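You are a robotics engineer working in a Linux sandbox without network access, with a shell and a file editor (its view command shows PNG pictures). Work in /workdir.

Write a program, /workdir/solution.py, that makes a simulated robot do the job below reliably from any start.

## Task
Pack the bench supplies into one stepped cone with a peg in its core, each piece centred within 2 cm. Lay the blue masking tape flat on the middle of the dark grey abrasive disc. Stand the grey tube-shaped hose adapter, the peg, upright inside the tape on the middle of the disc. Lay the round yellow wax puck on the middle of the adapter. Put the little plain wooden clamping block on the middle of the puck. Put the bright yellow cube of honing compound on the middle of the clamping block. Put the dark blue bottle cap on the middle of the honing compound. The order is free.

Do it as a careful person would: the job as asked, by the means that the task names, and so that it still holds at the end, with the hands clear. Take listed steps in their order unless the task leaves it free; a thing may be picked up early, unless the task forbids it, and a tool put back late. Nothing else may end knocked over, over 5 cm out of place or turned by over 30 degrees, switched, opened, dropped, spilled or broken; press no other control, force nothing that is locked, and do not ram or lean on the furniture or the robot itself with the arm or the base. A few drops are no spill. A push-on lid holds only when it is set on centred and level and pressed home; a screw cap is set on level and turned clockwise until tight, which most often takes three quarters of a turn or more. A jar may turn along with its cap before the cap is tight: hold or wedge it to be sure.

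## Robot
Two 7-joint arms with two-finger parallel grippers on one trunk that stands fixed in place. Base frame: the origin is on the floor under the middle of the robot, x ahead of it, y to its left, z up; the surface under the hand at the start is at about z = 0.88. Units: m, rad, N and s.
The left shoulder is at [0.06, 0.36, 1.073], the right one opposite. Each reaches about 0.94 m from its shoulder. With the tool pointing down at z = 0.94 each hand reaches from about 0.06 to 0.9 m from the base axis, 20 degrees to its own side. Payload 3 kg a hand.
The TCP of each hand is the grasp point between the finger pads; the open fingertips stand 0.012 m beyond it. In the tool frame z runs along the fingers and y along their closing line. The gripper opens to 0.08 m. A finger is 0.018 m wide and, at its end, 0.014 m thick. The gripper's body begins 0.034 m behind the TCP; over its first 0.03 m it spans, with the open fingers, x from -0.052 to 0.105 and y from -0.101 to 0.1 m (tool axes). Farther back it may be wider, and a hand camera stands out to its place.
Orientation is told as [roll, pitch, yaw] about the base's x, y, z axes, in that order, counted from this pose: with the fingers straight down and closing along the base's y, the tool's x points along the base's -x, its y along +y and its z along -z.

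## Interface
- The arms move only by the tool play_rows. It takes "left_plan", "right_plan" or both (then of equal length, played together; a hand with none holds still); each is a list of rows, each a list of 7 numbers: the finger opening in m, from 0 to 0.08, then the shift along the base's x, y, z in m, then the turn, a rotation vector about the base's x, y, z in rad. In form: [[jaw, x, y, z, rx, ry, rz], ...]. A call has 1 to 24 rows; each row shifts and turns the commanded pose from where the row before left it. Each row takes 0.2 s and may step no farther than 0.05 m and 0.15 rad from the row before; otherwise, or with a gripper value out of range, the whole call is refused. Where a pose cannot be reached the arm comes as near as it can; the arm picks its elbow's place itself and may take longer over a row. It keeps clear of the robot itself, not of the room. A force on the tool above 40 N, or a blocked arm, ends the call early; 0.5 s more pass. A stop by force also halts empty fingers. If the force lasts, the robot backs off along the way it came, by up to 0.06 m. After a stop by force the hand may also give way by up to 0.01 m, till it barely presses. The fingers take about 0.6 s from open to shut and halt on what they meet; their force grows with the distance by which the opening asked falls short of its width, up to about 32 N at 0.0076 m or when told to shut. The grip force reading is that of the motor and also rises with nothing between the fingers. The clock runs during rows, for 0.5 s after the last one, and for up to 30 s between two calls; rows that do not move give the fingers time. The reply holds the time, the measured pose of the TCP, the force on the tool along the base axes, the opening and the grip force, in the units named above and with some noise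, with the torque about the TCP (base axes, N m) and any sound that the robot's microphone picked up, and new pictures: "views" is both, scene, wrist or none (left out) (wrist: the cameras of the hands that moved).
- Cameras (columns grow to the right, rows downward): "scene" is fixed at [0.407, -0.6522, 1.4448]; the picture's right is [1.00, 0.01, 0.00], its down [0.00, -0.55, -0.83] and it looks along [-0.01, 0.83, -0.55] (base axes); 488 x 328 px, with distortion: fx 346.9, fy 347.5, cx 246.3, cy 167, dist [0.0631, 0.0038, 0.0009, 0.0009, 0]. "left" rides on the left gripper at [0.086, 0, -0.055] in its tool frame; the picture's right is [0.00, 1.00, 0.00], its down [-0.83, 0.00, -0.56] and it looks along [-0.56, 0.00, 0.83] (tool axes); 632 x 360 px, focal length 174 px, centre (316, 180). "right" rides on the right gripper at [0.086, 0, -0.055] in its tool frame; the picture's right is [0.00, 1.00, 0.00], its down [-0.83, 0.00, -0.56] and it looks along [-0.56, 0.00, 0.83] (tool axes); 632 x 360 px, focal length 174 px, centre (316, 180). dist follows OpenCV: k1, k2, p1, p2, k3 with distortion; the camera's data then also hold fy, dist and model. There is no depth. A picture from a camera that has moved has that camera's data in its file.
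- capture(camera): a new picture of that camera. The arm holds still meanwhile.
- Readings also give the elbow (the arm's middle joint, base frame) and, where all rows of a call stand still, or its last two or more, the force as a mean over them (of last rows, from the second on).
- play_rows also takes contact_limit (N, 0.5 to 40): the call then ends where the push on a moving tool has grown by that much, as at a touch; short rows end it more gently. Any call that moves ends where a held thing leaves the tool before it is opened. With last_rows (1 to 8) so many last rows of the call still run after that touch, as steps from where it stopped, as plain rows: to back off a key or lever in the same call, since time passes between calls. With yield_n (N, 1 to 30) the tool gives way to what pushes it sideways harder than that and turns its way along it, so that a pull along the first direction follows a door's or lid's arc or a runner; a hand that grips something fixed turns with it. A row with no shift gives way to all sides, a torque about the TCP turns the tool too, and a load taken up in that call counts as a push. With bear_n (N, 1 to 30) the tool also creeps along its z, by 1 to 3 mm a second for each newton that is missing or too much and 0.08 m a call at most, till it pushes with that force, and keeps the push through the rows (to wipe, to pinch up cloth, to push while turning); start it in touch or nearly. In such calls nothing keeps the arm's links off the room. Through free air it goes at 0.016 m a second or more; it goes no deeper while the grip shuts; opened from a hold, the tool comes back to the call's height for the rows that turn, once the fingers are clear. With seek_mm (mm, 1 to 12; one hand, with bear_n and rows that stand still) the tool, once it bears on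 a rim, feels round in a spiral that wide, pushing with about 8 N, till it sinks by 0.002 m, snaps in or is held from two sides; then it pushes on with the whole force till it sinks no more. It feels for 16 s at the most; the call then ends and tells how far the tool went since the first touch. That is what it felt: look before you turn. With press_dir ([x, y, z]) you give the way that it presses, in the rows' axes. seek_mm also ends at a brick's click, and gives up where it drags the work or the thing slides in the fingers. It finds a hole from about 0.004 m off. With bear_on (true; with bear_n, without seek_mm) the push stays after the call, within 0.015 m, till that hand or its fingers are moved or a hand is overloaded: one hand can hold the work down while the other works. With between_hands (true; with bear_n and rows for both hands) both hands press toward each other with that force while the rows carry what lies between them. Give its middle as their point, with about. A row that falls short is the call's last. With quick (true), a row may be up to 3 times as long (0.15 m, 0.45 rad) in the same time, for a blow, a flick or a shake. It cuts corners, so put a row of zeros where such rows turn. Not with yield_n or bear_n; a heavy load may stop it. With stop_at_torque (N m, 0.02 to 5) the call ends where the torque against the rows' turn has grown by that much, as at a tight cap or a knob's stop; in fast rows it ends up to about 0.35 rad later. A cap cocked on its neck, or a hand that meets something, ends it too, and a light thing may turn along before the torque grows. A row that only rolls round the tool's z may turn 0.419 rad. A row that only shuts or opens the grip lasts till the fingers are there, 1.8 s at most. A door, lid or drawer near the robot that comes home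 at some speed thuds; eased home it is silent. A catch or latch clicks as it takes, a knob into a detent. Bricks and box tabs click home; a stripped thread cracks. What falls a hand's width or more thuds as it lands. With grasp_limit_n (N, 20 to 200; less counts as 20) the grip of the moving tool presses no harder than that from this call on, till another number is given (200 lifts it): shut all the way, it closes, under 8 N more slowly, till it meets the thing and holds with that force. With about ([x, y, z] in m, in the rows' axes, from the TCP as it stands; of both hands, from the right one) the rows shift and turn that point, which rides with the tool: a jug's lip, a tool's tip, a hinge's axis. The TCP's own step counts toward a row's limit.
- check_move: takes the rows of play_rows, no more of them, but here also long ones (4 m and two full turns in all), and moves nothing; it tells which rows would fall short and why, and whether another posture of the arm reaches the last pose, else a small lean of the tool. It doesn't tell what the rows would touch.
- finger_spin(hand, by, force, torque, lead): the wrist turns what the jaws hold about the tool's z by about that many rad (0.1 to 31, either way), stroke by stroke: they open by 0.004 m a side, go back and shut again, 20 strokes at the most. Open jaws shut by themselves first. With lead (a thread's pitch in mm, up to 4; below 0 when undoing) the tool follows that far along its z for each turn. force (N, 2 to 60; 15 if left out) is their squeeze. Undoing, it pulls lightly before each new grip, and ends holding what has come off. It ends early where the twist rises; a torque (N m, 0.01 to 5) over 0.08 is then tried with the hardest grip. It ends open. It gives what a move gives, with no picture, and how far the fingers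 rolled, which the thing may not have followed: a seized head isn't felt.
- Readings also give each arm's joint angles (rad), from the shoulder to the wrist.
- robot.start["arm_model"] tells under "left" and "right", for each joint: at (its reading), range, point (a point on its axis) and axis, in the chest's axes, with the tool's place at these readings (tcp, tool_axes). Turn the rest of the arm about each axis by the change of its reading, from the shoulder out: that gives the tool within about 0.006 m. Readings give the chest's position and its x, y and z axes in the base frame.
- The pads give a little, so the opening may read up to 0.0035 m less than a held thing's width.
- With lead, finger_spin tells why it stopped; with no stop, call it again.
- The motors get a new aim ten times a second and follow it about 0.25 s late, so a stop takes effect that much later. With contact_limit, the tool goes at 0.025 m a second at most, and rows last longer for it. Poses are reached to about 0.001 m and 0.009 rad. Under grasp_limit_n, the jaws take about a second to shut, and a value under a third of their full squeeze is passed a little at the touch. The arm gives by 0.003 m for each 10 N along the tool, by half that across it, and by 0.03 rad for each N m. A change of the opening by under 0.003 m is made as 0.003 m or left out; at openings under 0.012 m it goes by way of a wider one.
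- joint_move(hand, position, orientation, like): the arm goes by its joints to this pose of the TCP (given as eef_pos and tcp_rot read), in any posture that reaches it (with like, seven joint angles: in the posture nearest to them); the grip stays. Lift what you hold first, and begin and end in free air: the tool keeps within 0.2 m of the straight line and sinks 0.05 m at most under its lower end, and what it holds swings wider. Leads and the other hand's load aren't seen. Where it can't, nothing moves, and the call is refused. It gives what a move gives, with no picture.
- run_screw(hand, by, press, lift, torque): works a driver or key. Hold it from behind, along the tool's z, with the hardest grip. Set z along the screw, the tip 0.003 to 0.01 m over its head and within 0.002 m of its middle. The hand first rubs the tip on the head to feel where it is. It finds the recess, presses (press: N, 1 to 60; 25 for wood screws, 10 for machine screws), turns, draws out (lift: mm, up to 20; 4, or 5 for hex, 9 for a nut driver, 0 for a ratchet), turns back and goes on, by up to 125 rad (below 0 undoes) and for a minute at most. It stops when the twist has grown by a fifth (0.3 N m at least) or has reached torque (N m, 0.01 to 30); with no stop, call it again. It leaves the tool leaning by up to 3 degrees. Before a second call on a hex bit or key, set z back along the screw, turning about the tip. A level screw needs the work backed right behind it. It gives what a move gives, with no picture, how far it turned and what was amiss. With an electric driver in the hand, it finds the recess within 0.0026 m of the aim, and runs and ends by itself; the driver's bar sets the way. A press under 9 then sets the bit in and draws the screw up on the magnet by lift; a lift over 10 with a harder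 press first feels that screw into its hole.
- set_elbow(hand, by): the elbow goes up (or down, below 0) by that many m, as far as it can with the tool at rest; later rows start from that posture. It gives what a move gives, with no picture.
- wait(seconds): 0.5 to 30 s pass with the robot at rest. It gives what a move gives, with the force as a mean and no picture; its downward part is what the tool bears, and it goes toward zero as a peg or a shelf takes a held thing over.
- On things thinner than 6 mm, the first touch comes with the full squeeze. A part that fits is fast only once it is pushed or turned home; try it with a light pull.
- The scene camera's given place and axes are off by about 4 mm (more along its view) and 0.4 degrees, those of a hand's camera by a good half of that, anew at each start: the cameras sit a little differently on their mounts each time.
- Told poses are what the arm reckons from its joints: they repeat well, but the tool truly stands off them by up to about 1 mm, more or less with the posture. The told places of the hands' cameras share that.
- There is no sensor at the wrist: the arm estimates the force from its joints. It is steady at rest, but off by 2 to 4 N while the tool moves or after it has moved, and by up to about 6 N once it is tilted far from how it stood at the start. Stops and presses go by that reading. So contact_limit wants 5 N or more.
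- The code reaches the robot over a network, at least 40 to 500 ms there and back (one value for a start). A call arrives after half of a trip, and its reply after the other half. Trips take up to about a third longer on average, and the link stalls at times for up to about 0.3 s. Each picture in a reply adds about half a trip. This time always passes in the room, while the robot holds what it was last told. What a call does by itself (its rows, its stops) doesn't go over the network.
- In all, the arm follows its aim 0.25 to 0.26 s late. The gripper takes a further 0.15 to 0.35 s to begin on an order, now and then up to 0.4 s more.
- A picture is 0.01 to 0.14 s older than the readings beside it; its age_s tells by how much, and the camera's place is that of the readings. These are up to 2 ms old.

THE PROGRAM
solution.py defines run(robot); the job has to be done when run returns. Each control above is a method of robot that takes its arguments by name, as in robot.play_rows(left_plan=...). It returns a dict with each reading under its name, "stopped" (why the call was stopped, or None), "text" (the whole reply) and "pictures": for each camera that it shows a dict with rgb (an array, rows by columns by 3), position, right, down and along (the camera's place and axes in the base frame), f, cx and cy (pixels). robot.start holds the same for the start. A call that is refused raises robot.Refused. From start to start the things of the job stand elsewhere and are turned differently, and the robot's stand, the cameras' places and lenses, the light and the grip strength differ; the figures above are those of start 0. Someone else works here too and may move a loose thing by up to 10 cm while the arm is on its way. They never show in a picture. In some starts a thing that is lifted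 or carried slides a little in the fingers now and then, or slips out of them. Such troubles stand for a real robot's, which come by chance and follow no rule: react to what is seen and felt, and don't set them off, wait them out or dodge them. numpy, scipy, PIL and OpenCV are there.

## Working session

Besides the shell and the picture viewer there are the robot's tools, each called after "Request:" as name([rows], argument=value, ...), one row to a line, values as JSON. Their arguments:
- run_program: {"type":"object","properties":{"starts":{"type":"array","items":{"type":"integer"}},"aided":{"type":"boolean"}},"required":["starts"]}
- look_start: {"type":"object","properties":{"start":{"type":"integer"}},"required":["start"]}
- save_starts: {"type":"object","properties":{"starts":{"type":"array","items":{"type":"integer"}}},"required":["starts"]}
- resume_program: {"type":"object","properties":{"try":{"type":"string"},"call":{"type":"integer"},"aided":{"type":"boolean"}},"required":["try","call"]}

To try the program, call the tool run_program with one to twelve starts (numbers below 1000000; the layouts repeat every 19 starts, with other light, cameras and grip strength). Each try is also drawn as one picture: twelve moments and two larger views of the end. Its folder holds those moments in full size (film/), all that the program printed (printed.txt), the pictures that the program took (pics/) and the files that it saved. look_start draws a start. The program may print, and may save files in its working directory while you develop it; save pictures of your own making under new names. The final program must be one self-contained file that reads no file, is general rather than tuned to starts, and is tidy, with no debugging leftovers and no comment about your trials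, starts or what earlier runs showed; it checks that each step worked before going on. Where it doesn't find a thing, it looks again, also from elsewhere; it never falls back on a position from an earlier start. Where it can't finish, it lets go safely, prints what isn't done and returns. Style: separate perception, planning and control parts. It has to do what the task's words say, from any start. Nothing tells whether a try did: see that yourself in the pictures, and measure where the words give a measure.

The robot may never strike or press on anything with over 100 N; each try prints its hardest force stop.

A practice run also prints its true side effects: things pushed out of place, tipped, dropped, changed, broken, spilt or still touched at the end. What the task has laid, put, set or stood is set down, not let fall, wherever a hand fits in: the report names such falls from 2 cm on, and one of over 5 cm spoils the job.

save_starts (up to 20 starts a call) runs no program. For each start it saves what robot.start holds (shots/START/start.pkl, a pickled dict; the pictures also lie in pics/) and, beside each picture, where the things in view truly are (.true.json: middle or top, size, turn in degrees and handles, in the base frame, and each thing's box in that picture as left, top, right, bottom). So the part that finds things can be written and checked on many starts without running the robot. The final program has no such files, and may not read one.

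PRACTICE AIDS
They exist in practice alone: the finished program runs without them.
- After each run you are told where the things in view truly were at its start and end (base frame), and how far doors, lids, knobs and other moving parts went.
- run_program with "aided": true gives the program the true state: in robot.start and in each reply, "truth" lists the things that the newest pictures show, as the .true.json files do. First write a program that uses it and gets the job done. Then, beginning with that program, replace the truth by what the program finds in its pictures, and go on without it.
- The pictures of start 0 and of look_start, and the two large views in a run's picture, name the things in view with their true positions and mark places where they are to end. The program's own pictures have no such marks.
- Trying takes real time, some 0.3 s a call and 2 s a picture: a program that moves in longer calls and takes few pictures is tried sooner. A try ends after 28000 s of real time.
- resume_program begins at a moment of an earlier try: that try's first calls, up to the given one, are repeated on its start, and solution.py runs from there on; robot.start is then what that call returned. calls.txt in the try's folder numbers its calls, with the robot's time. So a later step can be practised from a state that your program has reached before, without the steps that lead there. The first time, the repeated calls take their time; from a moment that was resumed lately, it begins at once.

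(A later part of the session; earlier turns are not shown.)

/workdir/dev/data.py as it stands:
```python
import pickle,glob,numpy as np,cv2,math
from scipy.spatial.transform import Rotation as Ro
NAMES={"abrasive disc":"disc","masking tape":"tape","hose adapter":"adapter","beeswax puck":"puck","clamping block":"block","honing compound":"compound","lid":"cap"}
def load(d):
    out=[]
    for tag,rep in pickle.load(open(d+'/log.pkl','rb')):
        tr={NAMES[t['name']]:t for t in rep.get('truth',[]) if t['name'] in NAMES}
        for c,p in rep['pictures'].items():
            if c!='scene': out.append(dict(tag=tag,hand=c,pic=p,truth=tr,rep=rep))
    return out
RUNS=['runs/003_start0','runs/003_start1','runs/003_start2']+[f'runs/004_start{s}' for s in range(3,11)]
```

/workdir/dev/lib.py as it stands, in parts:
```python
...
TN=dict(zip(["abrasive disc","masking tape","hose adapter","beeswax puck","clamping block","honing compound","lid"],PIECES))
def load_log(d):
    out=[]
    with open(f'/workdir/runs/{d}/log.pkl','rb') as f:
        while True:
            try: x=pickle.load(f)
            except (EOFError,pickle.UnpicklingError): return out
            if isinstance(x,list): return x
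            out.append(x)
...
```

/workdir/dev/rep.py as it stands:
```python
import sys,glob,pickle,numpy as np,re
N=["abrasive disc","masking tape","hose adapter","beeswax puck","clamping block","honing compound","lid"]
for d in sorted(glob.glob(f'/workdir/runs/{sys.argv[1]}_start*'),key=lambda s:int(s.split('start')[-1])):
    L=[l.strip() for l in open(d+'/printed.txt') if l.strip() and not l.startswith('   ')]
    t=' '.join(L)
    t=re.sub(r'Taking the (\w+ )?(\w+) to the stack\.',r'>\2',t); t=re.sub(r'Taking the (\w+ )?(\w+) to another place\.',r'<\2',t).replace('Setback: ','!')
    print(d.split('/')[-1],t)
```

Request:
run_program(starts=[32,33,34,35], aided=true)

```text
start 32: the program ran to its end; ended at 281 s after 166 calls; force stops 0; side effects: none; picture: runs/014_start32/film.png
truly, at the start (base frame, m): masking tape middle [0.563, 0.127, 0.892], turned 96.0 degrees; abrasive disc middle [0.456, -0.05, 0.884], turned 37.0 degrees; hose adapter middle [0.571, 0.519, 0.925], turned 100.0 degrees; beeswax puck middle [0.498, -0.231, 0.891], turned 56.0 degrees; clamping block middle [0.678, -0.131, 0.893], turned 136.0 degrees; honing compound middle [0.43, -0.405, 0.893], turned -131.0 degrees; lid middle [0.58, -0.312, 0.888], turned -90.0 degrees; worn carbide insert middle [0.679, 0.22, 0.954], turned -108.0 degrees; helical cutterhead middle [0.679, 0.23, 0.923], turned -90.0 degrees; cutterhead cradle middle [0.679, 0.22, 0.903], turned -90.0 degrees; walnut panel middle [0.709, -0.272, 0.889], turned -90.0 degrees; sanding block middle [0.684, -0.432, 0.895], turned -5.0 degrees; brass brush middle [0.761, 0.219, 0.889], turned -87.0 degrees; wax tin lid middle [0.604, -0.532, 0.916], turned -90.0 degrees; wax tin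 middle [0.604, -0.532, 0.899], turned -90.0 degrees; carbide insert middle [0.662, 0.02, 0.885], turned -90.0 degrees
truly, at the end (base frame, m): masking tape middle [0.455, -0.05, 0.901], turned 67.0 degrees; abrasive disc middle [0.456, -0.05, 0.884], turned 37.0 degrees; hose adapter middle [0.456, -0.05, 0.934], turned 40.0 degrees; beeswax puck middle [0.454, -0.051, 0.99], turned 56.0 degrees; clamping block middle [0.454, -0.051, 1.014], turned 136.0 degrees; honing compound middle [0.455, -0.05, 1.04], turned -70.0 degrees; lid middle [0.455, -0.05, 1.061], turned -60.0 degrees; beech blank middle [0.474, -0.512, 0.9], turned -85.0 degrees; wax tin lid middle [0.604, -0.532, 0.916], turned -90.0 degrees; wax tin middle [0.604, -0.532, 0.899], turned -90.0 degrees; waterstone middle [0.674, 0.51, 0.898], turned -90.0 degrees; wooden mallet middle [0.594, -0.692, 0.91], turned 2.0 degrees; sanding block middle [0.684, -0.432, 0.895], turned -5.0 degrees

start 33: the program ran to its end; ended at 414 s after 198 calls; force stops 0; side effects: none; picture: runs/014_start33/film.png
truly, at the start (base frame, m): masking tape middle [0.499, 0.296, 0.892], turned 10.0 degrees; abrasive disc middle [0.504, 0.0, 0.884], turned -90.0 degrees; hose adapter middle [0.505, 0.474, 0.925], turned 26.0 degrees; beeswax puck middle [0.482, -0.189, 0.891], turned -69.0 degrees; clamping block middle [0.506, -0.308, 0.893], turned 84.0 degrees; honing compound middle [0.375, -0.129, 0.893], turned -136.0 degrees; lid middle [0.584, -0.28, 0.888], turned -90.0 degrees; worn carbide insert middle [0.629, 0.22, 0.954], turned -108.0 degrees; helical cutterhead middle [0.629, 0.23, 0.923], turned -90.0 degrees; cutterhead cradle middle [0.629, 0.22, 0.903], turned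 -90.0 degrees; brass brush middle [0.711, 0.219, 0.889], turned -87.0 degrees; walnut panel middle [0.713, -0.24, 0.889], turned -90.0 degrees; bench dog middle [0.784, 0.269, 0.891], turned -10.0 degrees; sanding block middle [0.688, -0.4, 0.895], turned -5.0 degrees; carbide insert middle [0.612, -0.02, 0.885], turned -81.0 degrees; carbide insert middle [0.636, -0.02, 0.885], turned -63.0 degrees
truly, at the end (base frame, m): masking tape middle [0.504, -0.002, 0.901], turned -23.0 degrees; abrasive disc middle [0.505, -0.001, 0.884], turned -90.0 degrees; hose adapter middle [0.505, -0.001, 0.934], turned -4.0 degrees; beeswax puck middle [0.504, -0.001, 0.99], turned -69.0 degrees; clamping block middle [0.503, -0.002, 1.014], turned 114.0 degrees; honing compound middle [0.504, -0.001, 1.04], turned -135.0 degrees; lid middle [0.505, -0.003, 1.061], turned -30.0 degrees; beech blank middle [0.478, -0.48, 0.9], turned -85.0 degrees; wax tin lid middle [0.608, -0.5, 0.916], turned -90.0 degrees; wax tin middle [0.608, -0.5, 0.899], turned -90.0 degrees; waterstone middle [0.624, 0.51, 0.898], turned -90.0 degrees; wooden mallet middle [0.598, -0.66, 0.91], turned 2.0 degrees; bench chisel middle [0.709, 0.504, 0.891], turned 180.0 degrees

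start 34: the program ran to its end; ended at 460 s after 267 calls; force stops 0; side effects: none; picture: runs/014_start34/film.png
truly, at the start (base frame, m): masking tape middle [0.541, 0.23, 0.892], turned 167.0 degrees; abrasive disc middle [0.435, 0.047, 0.884], turned 103.0 degrees; hose adapter middle [0.576, 0.516, 0.925], turned 10.0 degrees; beeswax puck middle [0.452, -0.137, 0.891], turned 139.0 degrees; clamping block middle [0.597, -0.072, 0.893], turned -109.0 degrees; honing compound middle [0.497, -0.248, 0.893], turned 152.0 degrees; lid middle [0.58, -0.234, 0.888], turned -90.0 degrees; worn carbide insert middle [0.679, 0.22, 0.954], turned -108.0 degrees; walnut panel middle [0.709, -0.194, 0.889], turned -90.0 degrees; helical cutterhead middle [0.679, 0.23, 0.923], turned -90.0 degrees; carbide insert middle [0.662, -0.02, 0.885], turned -81.0 degrees; carbide insert middle [0.686, -0.02, 0.885], turned -63.0 degrees; insert tray middle [0.674, 0.0, 0.888], turned -90.0 degrees; carbide insert middle [0.662, 0.02, 0.885], turned -90.0 degrees; cutterhead cradle middle [0.679, 0.22, 0.903], turned -90.0 degrees; carbide insert middle [0.686, 0.02, 0.885], turned -72.0 degrees
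truly, at the end (base frame, m): masking tape middle [0.434, 0.047, 0.901], turned 167.0 degrees; abrasive disc middle [0.435, 0.047, 0.884], turned 103.0 degrees; hose adapter middle [0.435, 0.046, 0.934], turned -50.0 degrees; beeswax puck middle [0.433, 0.047, 0.99], turned 109.0 degrees; clamping block middle [0.434, 0.046, 1.014], turned -108.0 degrees; honing compound middle [0.436, 0.047, 1.04], turned 153.0 degrees; lid middle [0.435, 0.048, 1.061], turned -60.0 degrees; beech blank middle [0.474, -0.434, 0.9], turned -85.0 degrees; wax tin lid middle [0.604, -0.454, 0.916], turned -90.0 degrees; wax tin middle [0.604, -0.454, 0.899], turned -90.0 degrees; wooden mallet middle [0.594, -0.614, 0.91], turned 2.0 degrees; waterstone middle [0.674, 0.51, 0.898], turned -90.0 degrees

start 35: the program ran to its end; ended at 271 s after 168 calls; force stops 0; side effects: none; picture: runs/014_start35/film.png
truly, at the start (base frame, m): masking tape middle [0.512, 0.126, 0.892], turned 112.0 degrees; abrasive disc middle [0.465, -0.087, 0.884], turned 171.0 degrees; hose adapter middle [0.462, 0.418, 0.925], turned -87.0 degrees; beeswax puck middle [0.581, -0.236, 0.891], turned -12.0 degrees; clamping block middle [0.623, -0.396, 0.893], turned -132.0 degrees; honing compound middle [0.473, -0.312, 0.893], turned -50.0 degrees; lid middle [0.63, -0.33, 0.888], turned -90.0 degrees; worn carbide insert middle [0.679, 0.17, 0.954], turned -108.0 degrees; helical cutterhead middle [0.679, 0.18, 0.923], turned -90.0 degrees; cutterhead cradle middle [0.679, 0.17, 0.903], turned -90.0 degrees; brass brush middle [0.761, 0.169, 0.889], turned -87.0 degrees; beech blank middle [0.524, -0.53, 0.9], turned -85.0 degrees; wax tin lid middle [0.654, -0.55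, 0.916], turned -90.0 degrees; carbide insert middle [0.662, -0.03, 0.885], turned -90.0 degrees; carbide insert middle [0.686, -0.03, 0.885], turned -72.0 degrees; insert tray middle [0.674, -0.05, 0.888], turned -90.0 degrees
truly, at the end (base frame, m): masking tape middle [0.464, -0.086, 0.901], turned 111.0 degrees; abrasive disc middle [0.465, -0.087, 0.884], turned 171.0 degrees; hose adapter middle [0.465, -0.086, 0.934], turned -117.0 degrees; beeswax puck middle [0.464, -0.087, 0.99], turned -12.0 degrees; clamping block middle [0.463, -0.088, 1.014], turned -71.0 degrees; honing compound middle [0.463, -0.089, 1.04], turned -50.0 degrees; lid middle [0.462, -0.086, 1.061], turned -60.0 degrees; beech blank middle [0.524, -0.53, 0.9], turned -85.0 degrees; wax tin lid middle [0.654, -0.55, 0.916], turned -90.0 degrees; wax tin middle [0.654, -0.55, 0.899], turned -90.0 degrees; waterstone middle [0.674, 0.46, 0.898], turned -90.0 degrees
```

```bash
cd /workdir; python3 dev/rep.py 014 | cut -c1-900; cat > dev/tilts.py <<'E'
import sys; sys.path.insert(0,'/workdir/dev')
from lib import *
for d in sorted(glob.glob(f'/workdir/runs/{sys.argv[1]}_start*')):
    d=d.split('/')[-1]; tr={}; hist={}
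    for name,k,rep,w in load_log(d):
        for t in rep.get('truth') or []:
            if t['name'] in TN:
                h=hist.setdefault(t['name'][-6:],[]); 
                if not h or abs(h[-1]-t['tilt'])>25: h.append(t['tilt'])
                tr[t['name'][-6:]]=t['tilt']
    print(d,{k:(hist[k],tr[k]) for k in tr if len(hist[k])>1})
E
python3 dev/tilts.py 014
```

```text
014_start32 TUMBLE bottle cap False TUMBLE bottle cap False TUMBLE bottle cap False TUMBLE bottle cap False TUMBLE bottle cap False TUMBLED 0 >tape >adapter >puck >block >compound >cap The stack is complete.
014_start33 >tape SHIFTED Looking from where the hand is: the left hand did not reach its place. !the stack is not as it was left. >tape >adapter >puck >block >compound >cap The stack is complete.
014_start34 >tape >adapter >puck SHIFTED !the stack is not as it was left. Searching for abrasive disc, masking tape. Searching for abrasive disc. >puck >block >compound >cap The stack is complete.
014_start35 TUMBLE wax puck False TUMBLE wax puck False TUMBLE wax puck False TUMBLE wax puck False TUMBLE wax puck False TUMBLED 0 >tape >adapter >puck >block >compound >cap The stack is complete.
014_start32 {}
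014_start33 {}
014_start34 {}
014_start35 {}
```

```bash
cd /workdir && ls && wc -l src/*.py && cat dev/make.sh && cat src/p1_model.py src/p2_pieces.py
```

```text
dev
pics
runs
shots
solution.py
src
start0
  133 src/p1_model.py
  176 src/p2_pieces.py
  327 src/p3_see.py
  330 src/p4_search.py
  358 src/p5_plan.py
  421 src/p6_control.py
 1745 total
#!/bin/bash
cd /workdir; cat src/p[0-9]*.py > solution.py
[ -n "$1" ] && cat dev/wrap.py >> solution.py
[ "$1" = drop ] && cat dev/drop.py >> solution.py && echo "SEED = $2; PROB = $3" >> solution.py
[ "$1" = tumble ] && cat dev/tumble.py >> solution.py
[ "$1" = scen ] && cat dev/scen.py >> solution.py
python3 -m py_compile solution.py && wc -l solution.py; rm -rf __pycache__
"""Stacks the bench supplies into one stepped cone.

The file has four parts: the models of the pieces and the hand, perception
(silhouette fitting in the hand cameras' pictures), planning (grips, set-downs
and carrying paths) and control (the arms and the job itself).
"""
import heapq
import math
from collections import Counter
from dataclasses import dataclass, replace
from enum import Enum

import cv2
import numpy as np
from scipy import ndimage
from scipy.optimize import least_squares
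from scipy.spatial import ConvexHull
from scipy.spatial.transform import Rotation

# =============================================================================
# Models
# =============================================================================

BENCH_Z = 0.88
UP = np.array([0.0, 0.0, 1.0])
TOOL_DOWN = np.diag([-1.0, 1.0, -1.0])
SHOULDERS = {"left": np.array([0.06, 0.36, 1.073]), "right": np.array([0.06, -0.36, 1.073])}
HANDS = tuple(SHOULDERS)


def turn(vector):
    """The rotation matrix of a rotation vector."""
    return cv2.Rodrigues(np.asarray(vector, float))[0]


def turn_between(start, end):
    """The rotation vector, about the base's axes, from one orientation to another."""
    return Rotation.from_matrix(end @ start.T).as_rotvec()


def tool_axes(yaw=0.0, pitch=0.0, roll=0.0):
    return Rotation.from_euler("xyz", [roll, pitch, yaw]).as_matrix() @ TOOL_DOWN


def unit(vector):
    return vector / max(np.linalg.norm(vector), 1e-12)


def angle_between(a, b):
    return math.acos(np.clip(unit(a) @ unit(b), -1.0, 1.0))


def apart(a, b):
    """The distance of two places as seen from above."""
    return math.hypot(a[0] - b[0], a[1] - b[1])


def upright(direction):
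    """The smallest rotation that makes a direction point up."""
    direction = np.asarray(direction, float)
    axis = np.cross(direction, UP)
    if np.linalg.norm(axis) < 1e-9:
        axis = np.array([1.0, 0.0, 0.0])
    return turn(unit(axis) * angle_between(direction, UP))


def ramp(value, zero, one):
    """Runs from 0 at `zero` to 1 at `one`."""
    return np.clip((value - zero) / (one - zero), 0.0, 1.0)


@dataclass
class Pose:
    axes: np.ndarray
    place: np.ndarray

    def __matmul__(self, other):
        return Pose(self.axes @ other.axes, self.apply(other.place))

    def apply(self, points):
        return points @ self.axes.T + self.place

    def local(self, points):
        return (points - self.place) @ self.axes

    def inverse(self):
        return Pose(self.axes.T, -self.axes.T @ self.place)

    def shifted(self, shift):
        return Pose(self.axes, self.place + shift)

    def is_near(self, other, distance, angle):
        return (np.linalg.norm(self.place - other.place) <= distance
                and np.linalg.norm(turn_between(self.axes, other.axes)) <= angle)


class Solid:
    """A convex body."""

    def __init__(self, corners):
        self.corners = np.asarray(corners, float)
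        self.planes = np.unique(ConvexHull(self.corners).equations.round(6), axis=0)

    def hides(self, points, eye, margin):
        """Which of the points cannot be seen from the eye."""
        sight = eye - points
        sight /= np.linalg.norm(sight, axis=1, keepdims=True)
        height = points @ self.planes[:, :3].T + self.planes[:, 3] - margin
        slope = sight @ self.planes[:, :3].T
        reach = -height / np.where(np.abs(slope) < 1e-9, 1e-9, slope)
        enter = np.where(slope < 0, reach, -np.inf).max(axis=1)
        leave = np.where(slope >= 0, reach, np.inf).min(axis=1)
        return ((leave > np.maximum(enter, 4 * margin))
                & (enter < np.linalg.norm(eye - points, axis=1)))


def circle(radius, z, count=48):
    angles = np.linspace(0, 2 * math.pi, count, endpoint=False)
    return np.c_[radius * np.cos(angles), radius * np.sin(angles), np.full(count, z)]


def revolved(*rings):
    """The convex body through circles given as (radius, z)."""
    return Solid(np.vstack([circle(radius, z) for radius, z in rings]))


def prism(*levels):
    """The convex body through rectangles given as (half x, half y, z)."""
    return Solid([(i * x, j * y, z) for x, y, z in levels for i in (-1, 1) for j in (-1, 1)])


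def box(xs, ys, zs):
    return Solid([(x, y, z) for x in xs for y in ys for z in zs])


# How much a colour looks like each material. Colours are given against the
# bench's wood: red = log(R/G), blue = log(B/G), light = log(G).

def like_grey(red, blue, light):
    return (ramp(blue, 0.05, 0.10) * ramp(blue, 0.32, 0.24)
            * ramp(red, -0.01, -0.04) * ramp(red, -0.24, -0.17))


def like_disc(red, blue, light):
    return like_grey(red, blue, light) * ramp(light, -0.2, -0.4) * ramp(light, -2.0, -1.5)


def like_adapter(red, blue, light):
    pale = like_grey(red, blue, light) * ramp(light, 0.25, 0.05)
    bore = ramp(light, -1.0, -1.4) * ramp(blue, 0.32, 0.24) * ramp(red - blue, 0.15, 0.0)
    return np.maximum(pale, bore)


def like_tape(red, blue, light):
    return ramp(blue, 0.25, 0.45) * ramp(red, -0.14, -0.28)


def like_cap(red, blue, light):
    return (ramp(blue, 0.17, 0.28) * ramp(red, -0.07, -0.12) * ramp(red, -0.40, -0.30)
            * ramp(light, -0.3, -0.55))


def warm_hue(red, blue):
    """About 0 for lemon yellow, 0.2 for wax, 0.4 for pale wood and 0.6 for dark wood."""
    return red / np.maximum(red - blue, 0.05)


def like_puck(red, blue, light):
    hue = warm_hue(red, blue)
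    return ramp(red - blue, 0.22, 0.38) * ramp(hue, 0.02, 0.07) * ramp(hue, 0.32, 0.25)


def like_block(red, blue, light):
    hue = warm_hue(red, blue)
    return ramp(red - blue, 0.10, 0.22) * ramp(hue, 0.21, 0.28) * ramp(hue, 0.60, 0.50)


def like_compound(red, blue, light):
    return ramp(red - blue, 0.30, 0.55) * ramp(warm_hue(red, blue), 0.09, 0.04)


def like_bench(red, blue, light):
    not_grey = ramp(red - blue + 0.2 * np.minimum(light, 0), -0.16, -0.10)
    not_pink = ramp(red + 0.5 * blue, 0.06, 0.035)
    return ramp(red - blue, 0.21, 0.14) * not_grey * not_pink * ramp(light, -0.75, -0.5)


@dataclass
class Pinch:
    """A place where the fingers can take a piece, in its frame."""
    middle: tuple
    line: tuple
    width: float
    cost: float = 0.0


@dataclass(eq=False)
class Piece:
    """A piece's frame lies in its middle, with z up as it is to be stacked."""
    name: str
    parts: list
    colour: object
    pinches: tuple = ()
    round: bool = True
    ups: tuple = ((0, 0, 1),)    # which of its directions are to point up in the stack
    spare_ups: tuple = ()        # which will do where it cannot be turned that way
    lying_ups: tuple = ()        # which others may point up after a fall
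    bore: float = 0.0            # the radius at which a ring's colour ends inside
    pale: bool = False           # whether it also ends where its hue goes on darker

    def __post_init__(self):
        self.corners = np.vstack([part.corners for part in self.parts])
        self.height = np.ptp(self.corners[:, 2])
        self.radius = np.linalg.norm(self.corners[:, :2], axis=1).max()
        self.rest_ups = self.ups + self.spare_ups + self.lying_ups

    def foot(self, pose):
        return pose.apply(self.corners)[:, 2].min()

    def top(self, pose):
        return pose.apply(self.corners)[:, 2].max()

    def resting(self, axes, xy, level):
        """Its pose when it rests at a level, turned as given."""
        pose = Pose(axes, np.array([xy[0], xy[1], 0.0]))
        return pose.shifted(UP * (level - self.foot(pose)))

    def settled(self, axes):
        """The turn into which it tips when it is let go on a level face."""
        return upright(max((unit(axes @ up) for up in self.rest_ups), key=UP.dot)) @ axes

    def tilt(self, pose):
        return min(angle_between(pose.axes @ up, UP) for up in self.ups + self.spare_ups)


X, Y, Z = (1, 0, 0), (0, 1, 0), (0, 0, 1)
MIDDLE = (0, 0, 0)
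EITHER_WAY = (Z, (0, 0, -1))

DISC = Piece("abrasive disc", [revolved((0.0685, -0.0043), (0.0685, 0.0043))], like_disc)
TAPE = Piece(
    "masking tape", [revolved((0.056, -0.0125), (0.056, 0.0125))], like_tape,
    (Pinch((0, 0.047, 0), Y, 0.018), Pinch((0, -0.047, 0), Y, 0.018)), ups=EITHER_WAY, bore=0.041)
ADAPTER = Piece(
    "hose adapter",
    [revolved((0.026, -0.045), (0.029, -0.014)), revolved((0.031, -0.014), (0.032, 0.017)),
     revolved((0.033, 0.017), (0.0335, 0.045))], like_adapter,
    (Pinch((0, 0, 0.023), Y, 0.067), Pinch((0, 0, 0.034), Y, 0.067, 1.0),
     Pinch((0, 0, -0.028), Y, 0.054, 5.0)),
    spare_ups=((0, 0, -1),), lying_ups=((1, 0, -0.09),), pale=True)
PUCK = Piece(
    "wax puck", [revolved((0.0352, -0.011), (0.036, -0.009), (0.036, 0.009), (0.035, 0.011))],
    like_puck, (Pinch(MIDDLE, Y, 0.072),), ups=EITHER_WAY, lying_ups=(X,))
BLOCK = Piece(
    "clamping block", [prism((0.024, 0.0198, -0.013), (0.024, 0.0198, 0.013))], like_block,
    (Pinch(MIDDLE, X, 0.048), Pinch(MIDDLE, Y, 0.04), Pinch(MIDDLE, Z, 0.026)),
    round=False, ups=EITHER_WAY, spare_ups=(Y, X))
COMPOUND = Piece(
    "honing compound",
    [Solid(np.vstack([
        prism((0.016, 0.0174, -0.013), (0.017, 0.0187, -0.0105)).corners,
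        prism((0.017, 0.0097, 0.011), (0.016, 0.0075, 0.013)).corners + (0, 0.0018, 0)]))],
    like_compound,
    (Pinch(MIDDLE, X, 0.036), Pinch((0, 0, -0.006), Y, 0.038, 12.0), Pinch(MIDDLE, Z, 0.026)),
    round=False, spare_ups=(X, (-1, 0, 0), (0, 0, -1)), lying_ups=((0, -1, -0.33), (0, 1, -0.5)))
CAP = Piece(
    "bottle cap", [revolved((0.0148, -0.008), (0.0148, 0.006), (0.014, 0.008))], like_cap,
    (Pinch(MIDDLE, Y, 0.03),), ups=EITHER_WAY, lying_ups=(X,))

PIECES = (DISC, TAPE, ADAPTER, PUCK, BLOCK, COMPOUND, CAP)
SUPPORT = {TAPE: DISC, ADAPTER: DISC, PUCK: ADAPTER, BLOCK: PUCK, COMPOUND: BLOCK, CAP: COMPOUND}

FINGER_TIP = 0.012
FULL_OPENING = 0.08
PALM_DEPTH = 0.034
PALM = box((-0.028, 0.028), (-0.101, 0.101), (-0.06, -PALM_DEPTH))


def finger_solids(opening):
    """The fingertips and their shanks, in the tool's frame."""
    solids = []
    for side in (-1, 1):
        inner = side * opening / 2
        solids.append(box((-0.009, 0.009), (inner, inner + side * 0.014), (-0.01, FINGER_TIP)))
        solids.append(Solid([(x, inner + side * y, z) for x in (-0.011, 0.011)
                             for y, z in ((0.005, -0.008), (0.016, -0.008),
                                          (0.014, -0.036), (0.036, -0.036))]))
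    return solids


def finger_points(opening):
    """Points on the fingers' undersides and outer faces, in the tool's frame."""
    profile = ((0.0, FINGER_TIP), (0.007, FINGER_TIP), (0.014, FINGER_TIP), (0.016, -0.008),
               (0.026, -0.022))
    return np.array([(x, side * (opening / 2 + y), z)
                     for side in (-1, 1) for x in (-0.009, 0.0, 0.009) for y, z in profile])


def patch(xs, ys, z, spacing):
    spans = [np.linspace(low, high, math.ceil((high - low) / spacing) + 1) for low, high in (xs, ys)]
    return np.array([(x, y, z) for x in spans[0] for y in spans[1]])


# The gripper's flat body, the camera's stalk across it and the wrist's column.
BODY_POINTS = np.vstack(
    [patch((-0.034, 0.034), (-0.103, 0.103), z, spacing)
     for z, spacing in ((-PALM_DEPTH, 0.013), (-0.065, 0.025), (-0.1, 0.025), (-0.15, 0.035))]
    + [patch((-0.054, 0.107), (-0.028, 0.028), z, 0.015) for z in (-PALM_DEPTH, -0.075)]
    + [circle(0.055, z, 12) for z in (-0.12, -0.17, -0.22, -0.27)])
```

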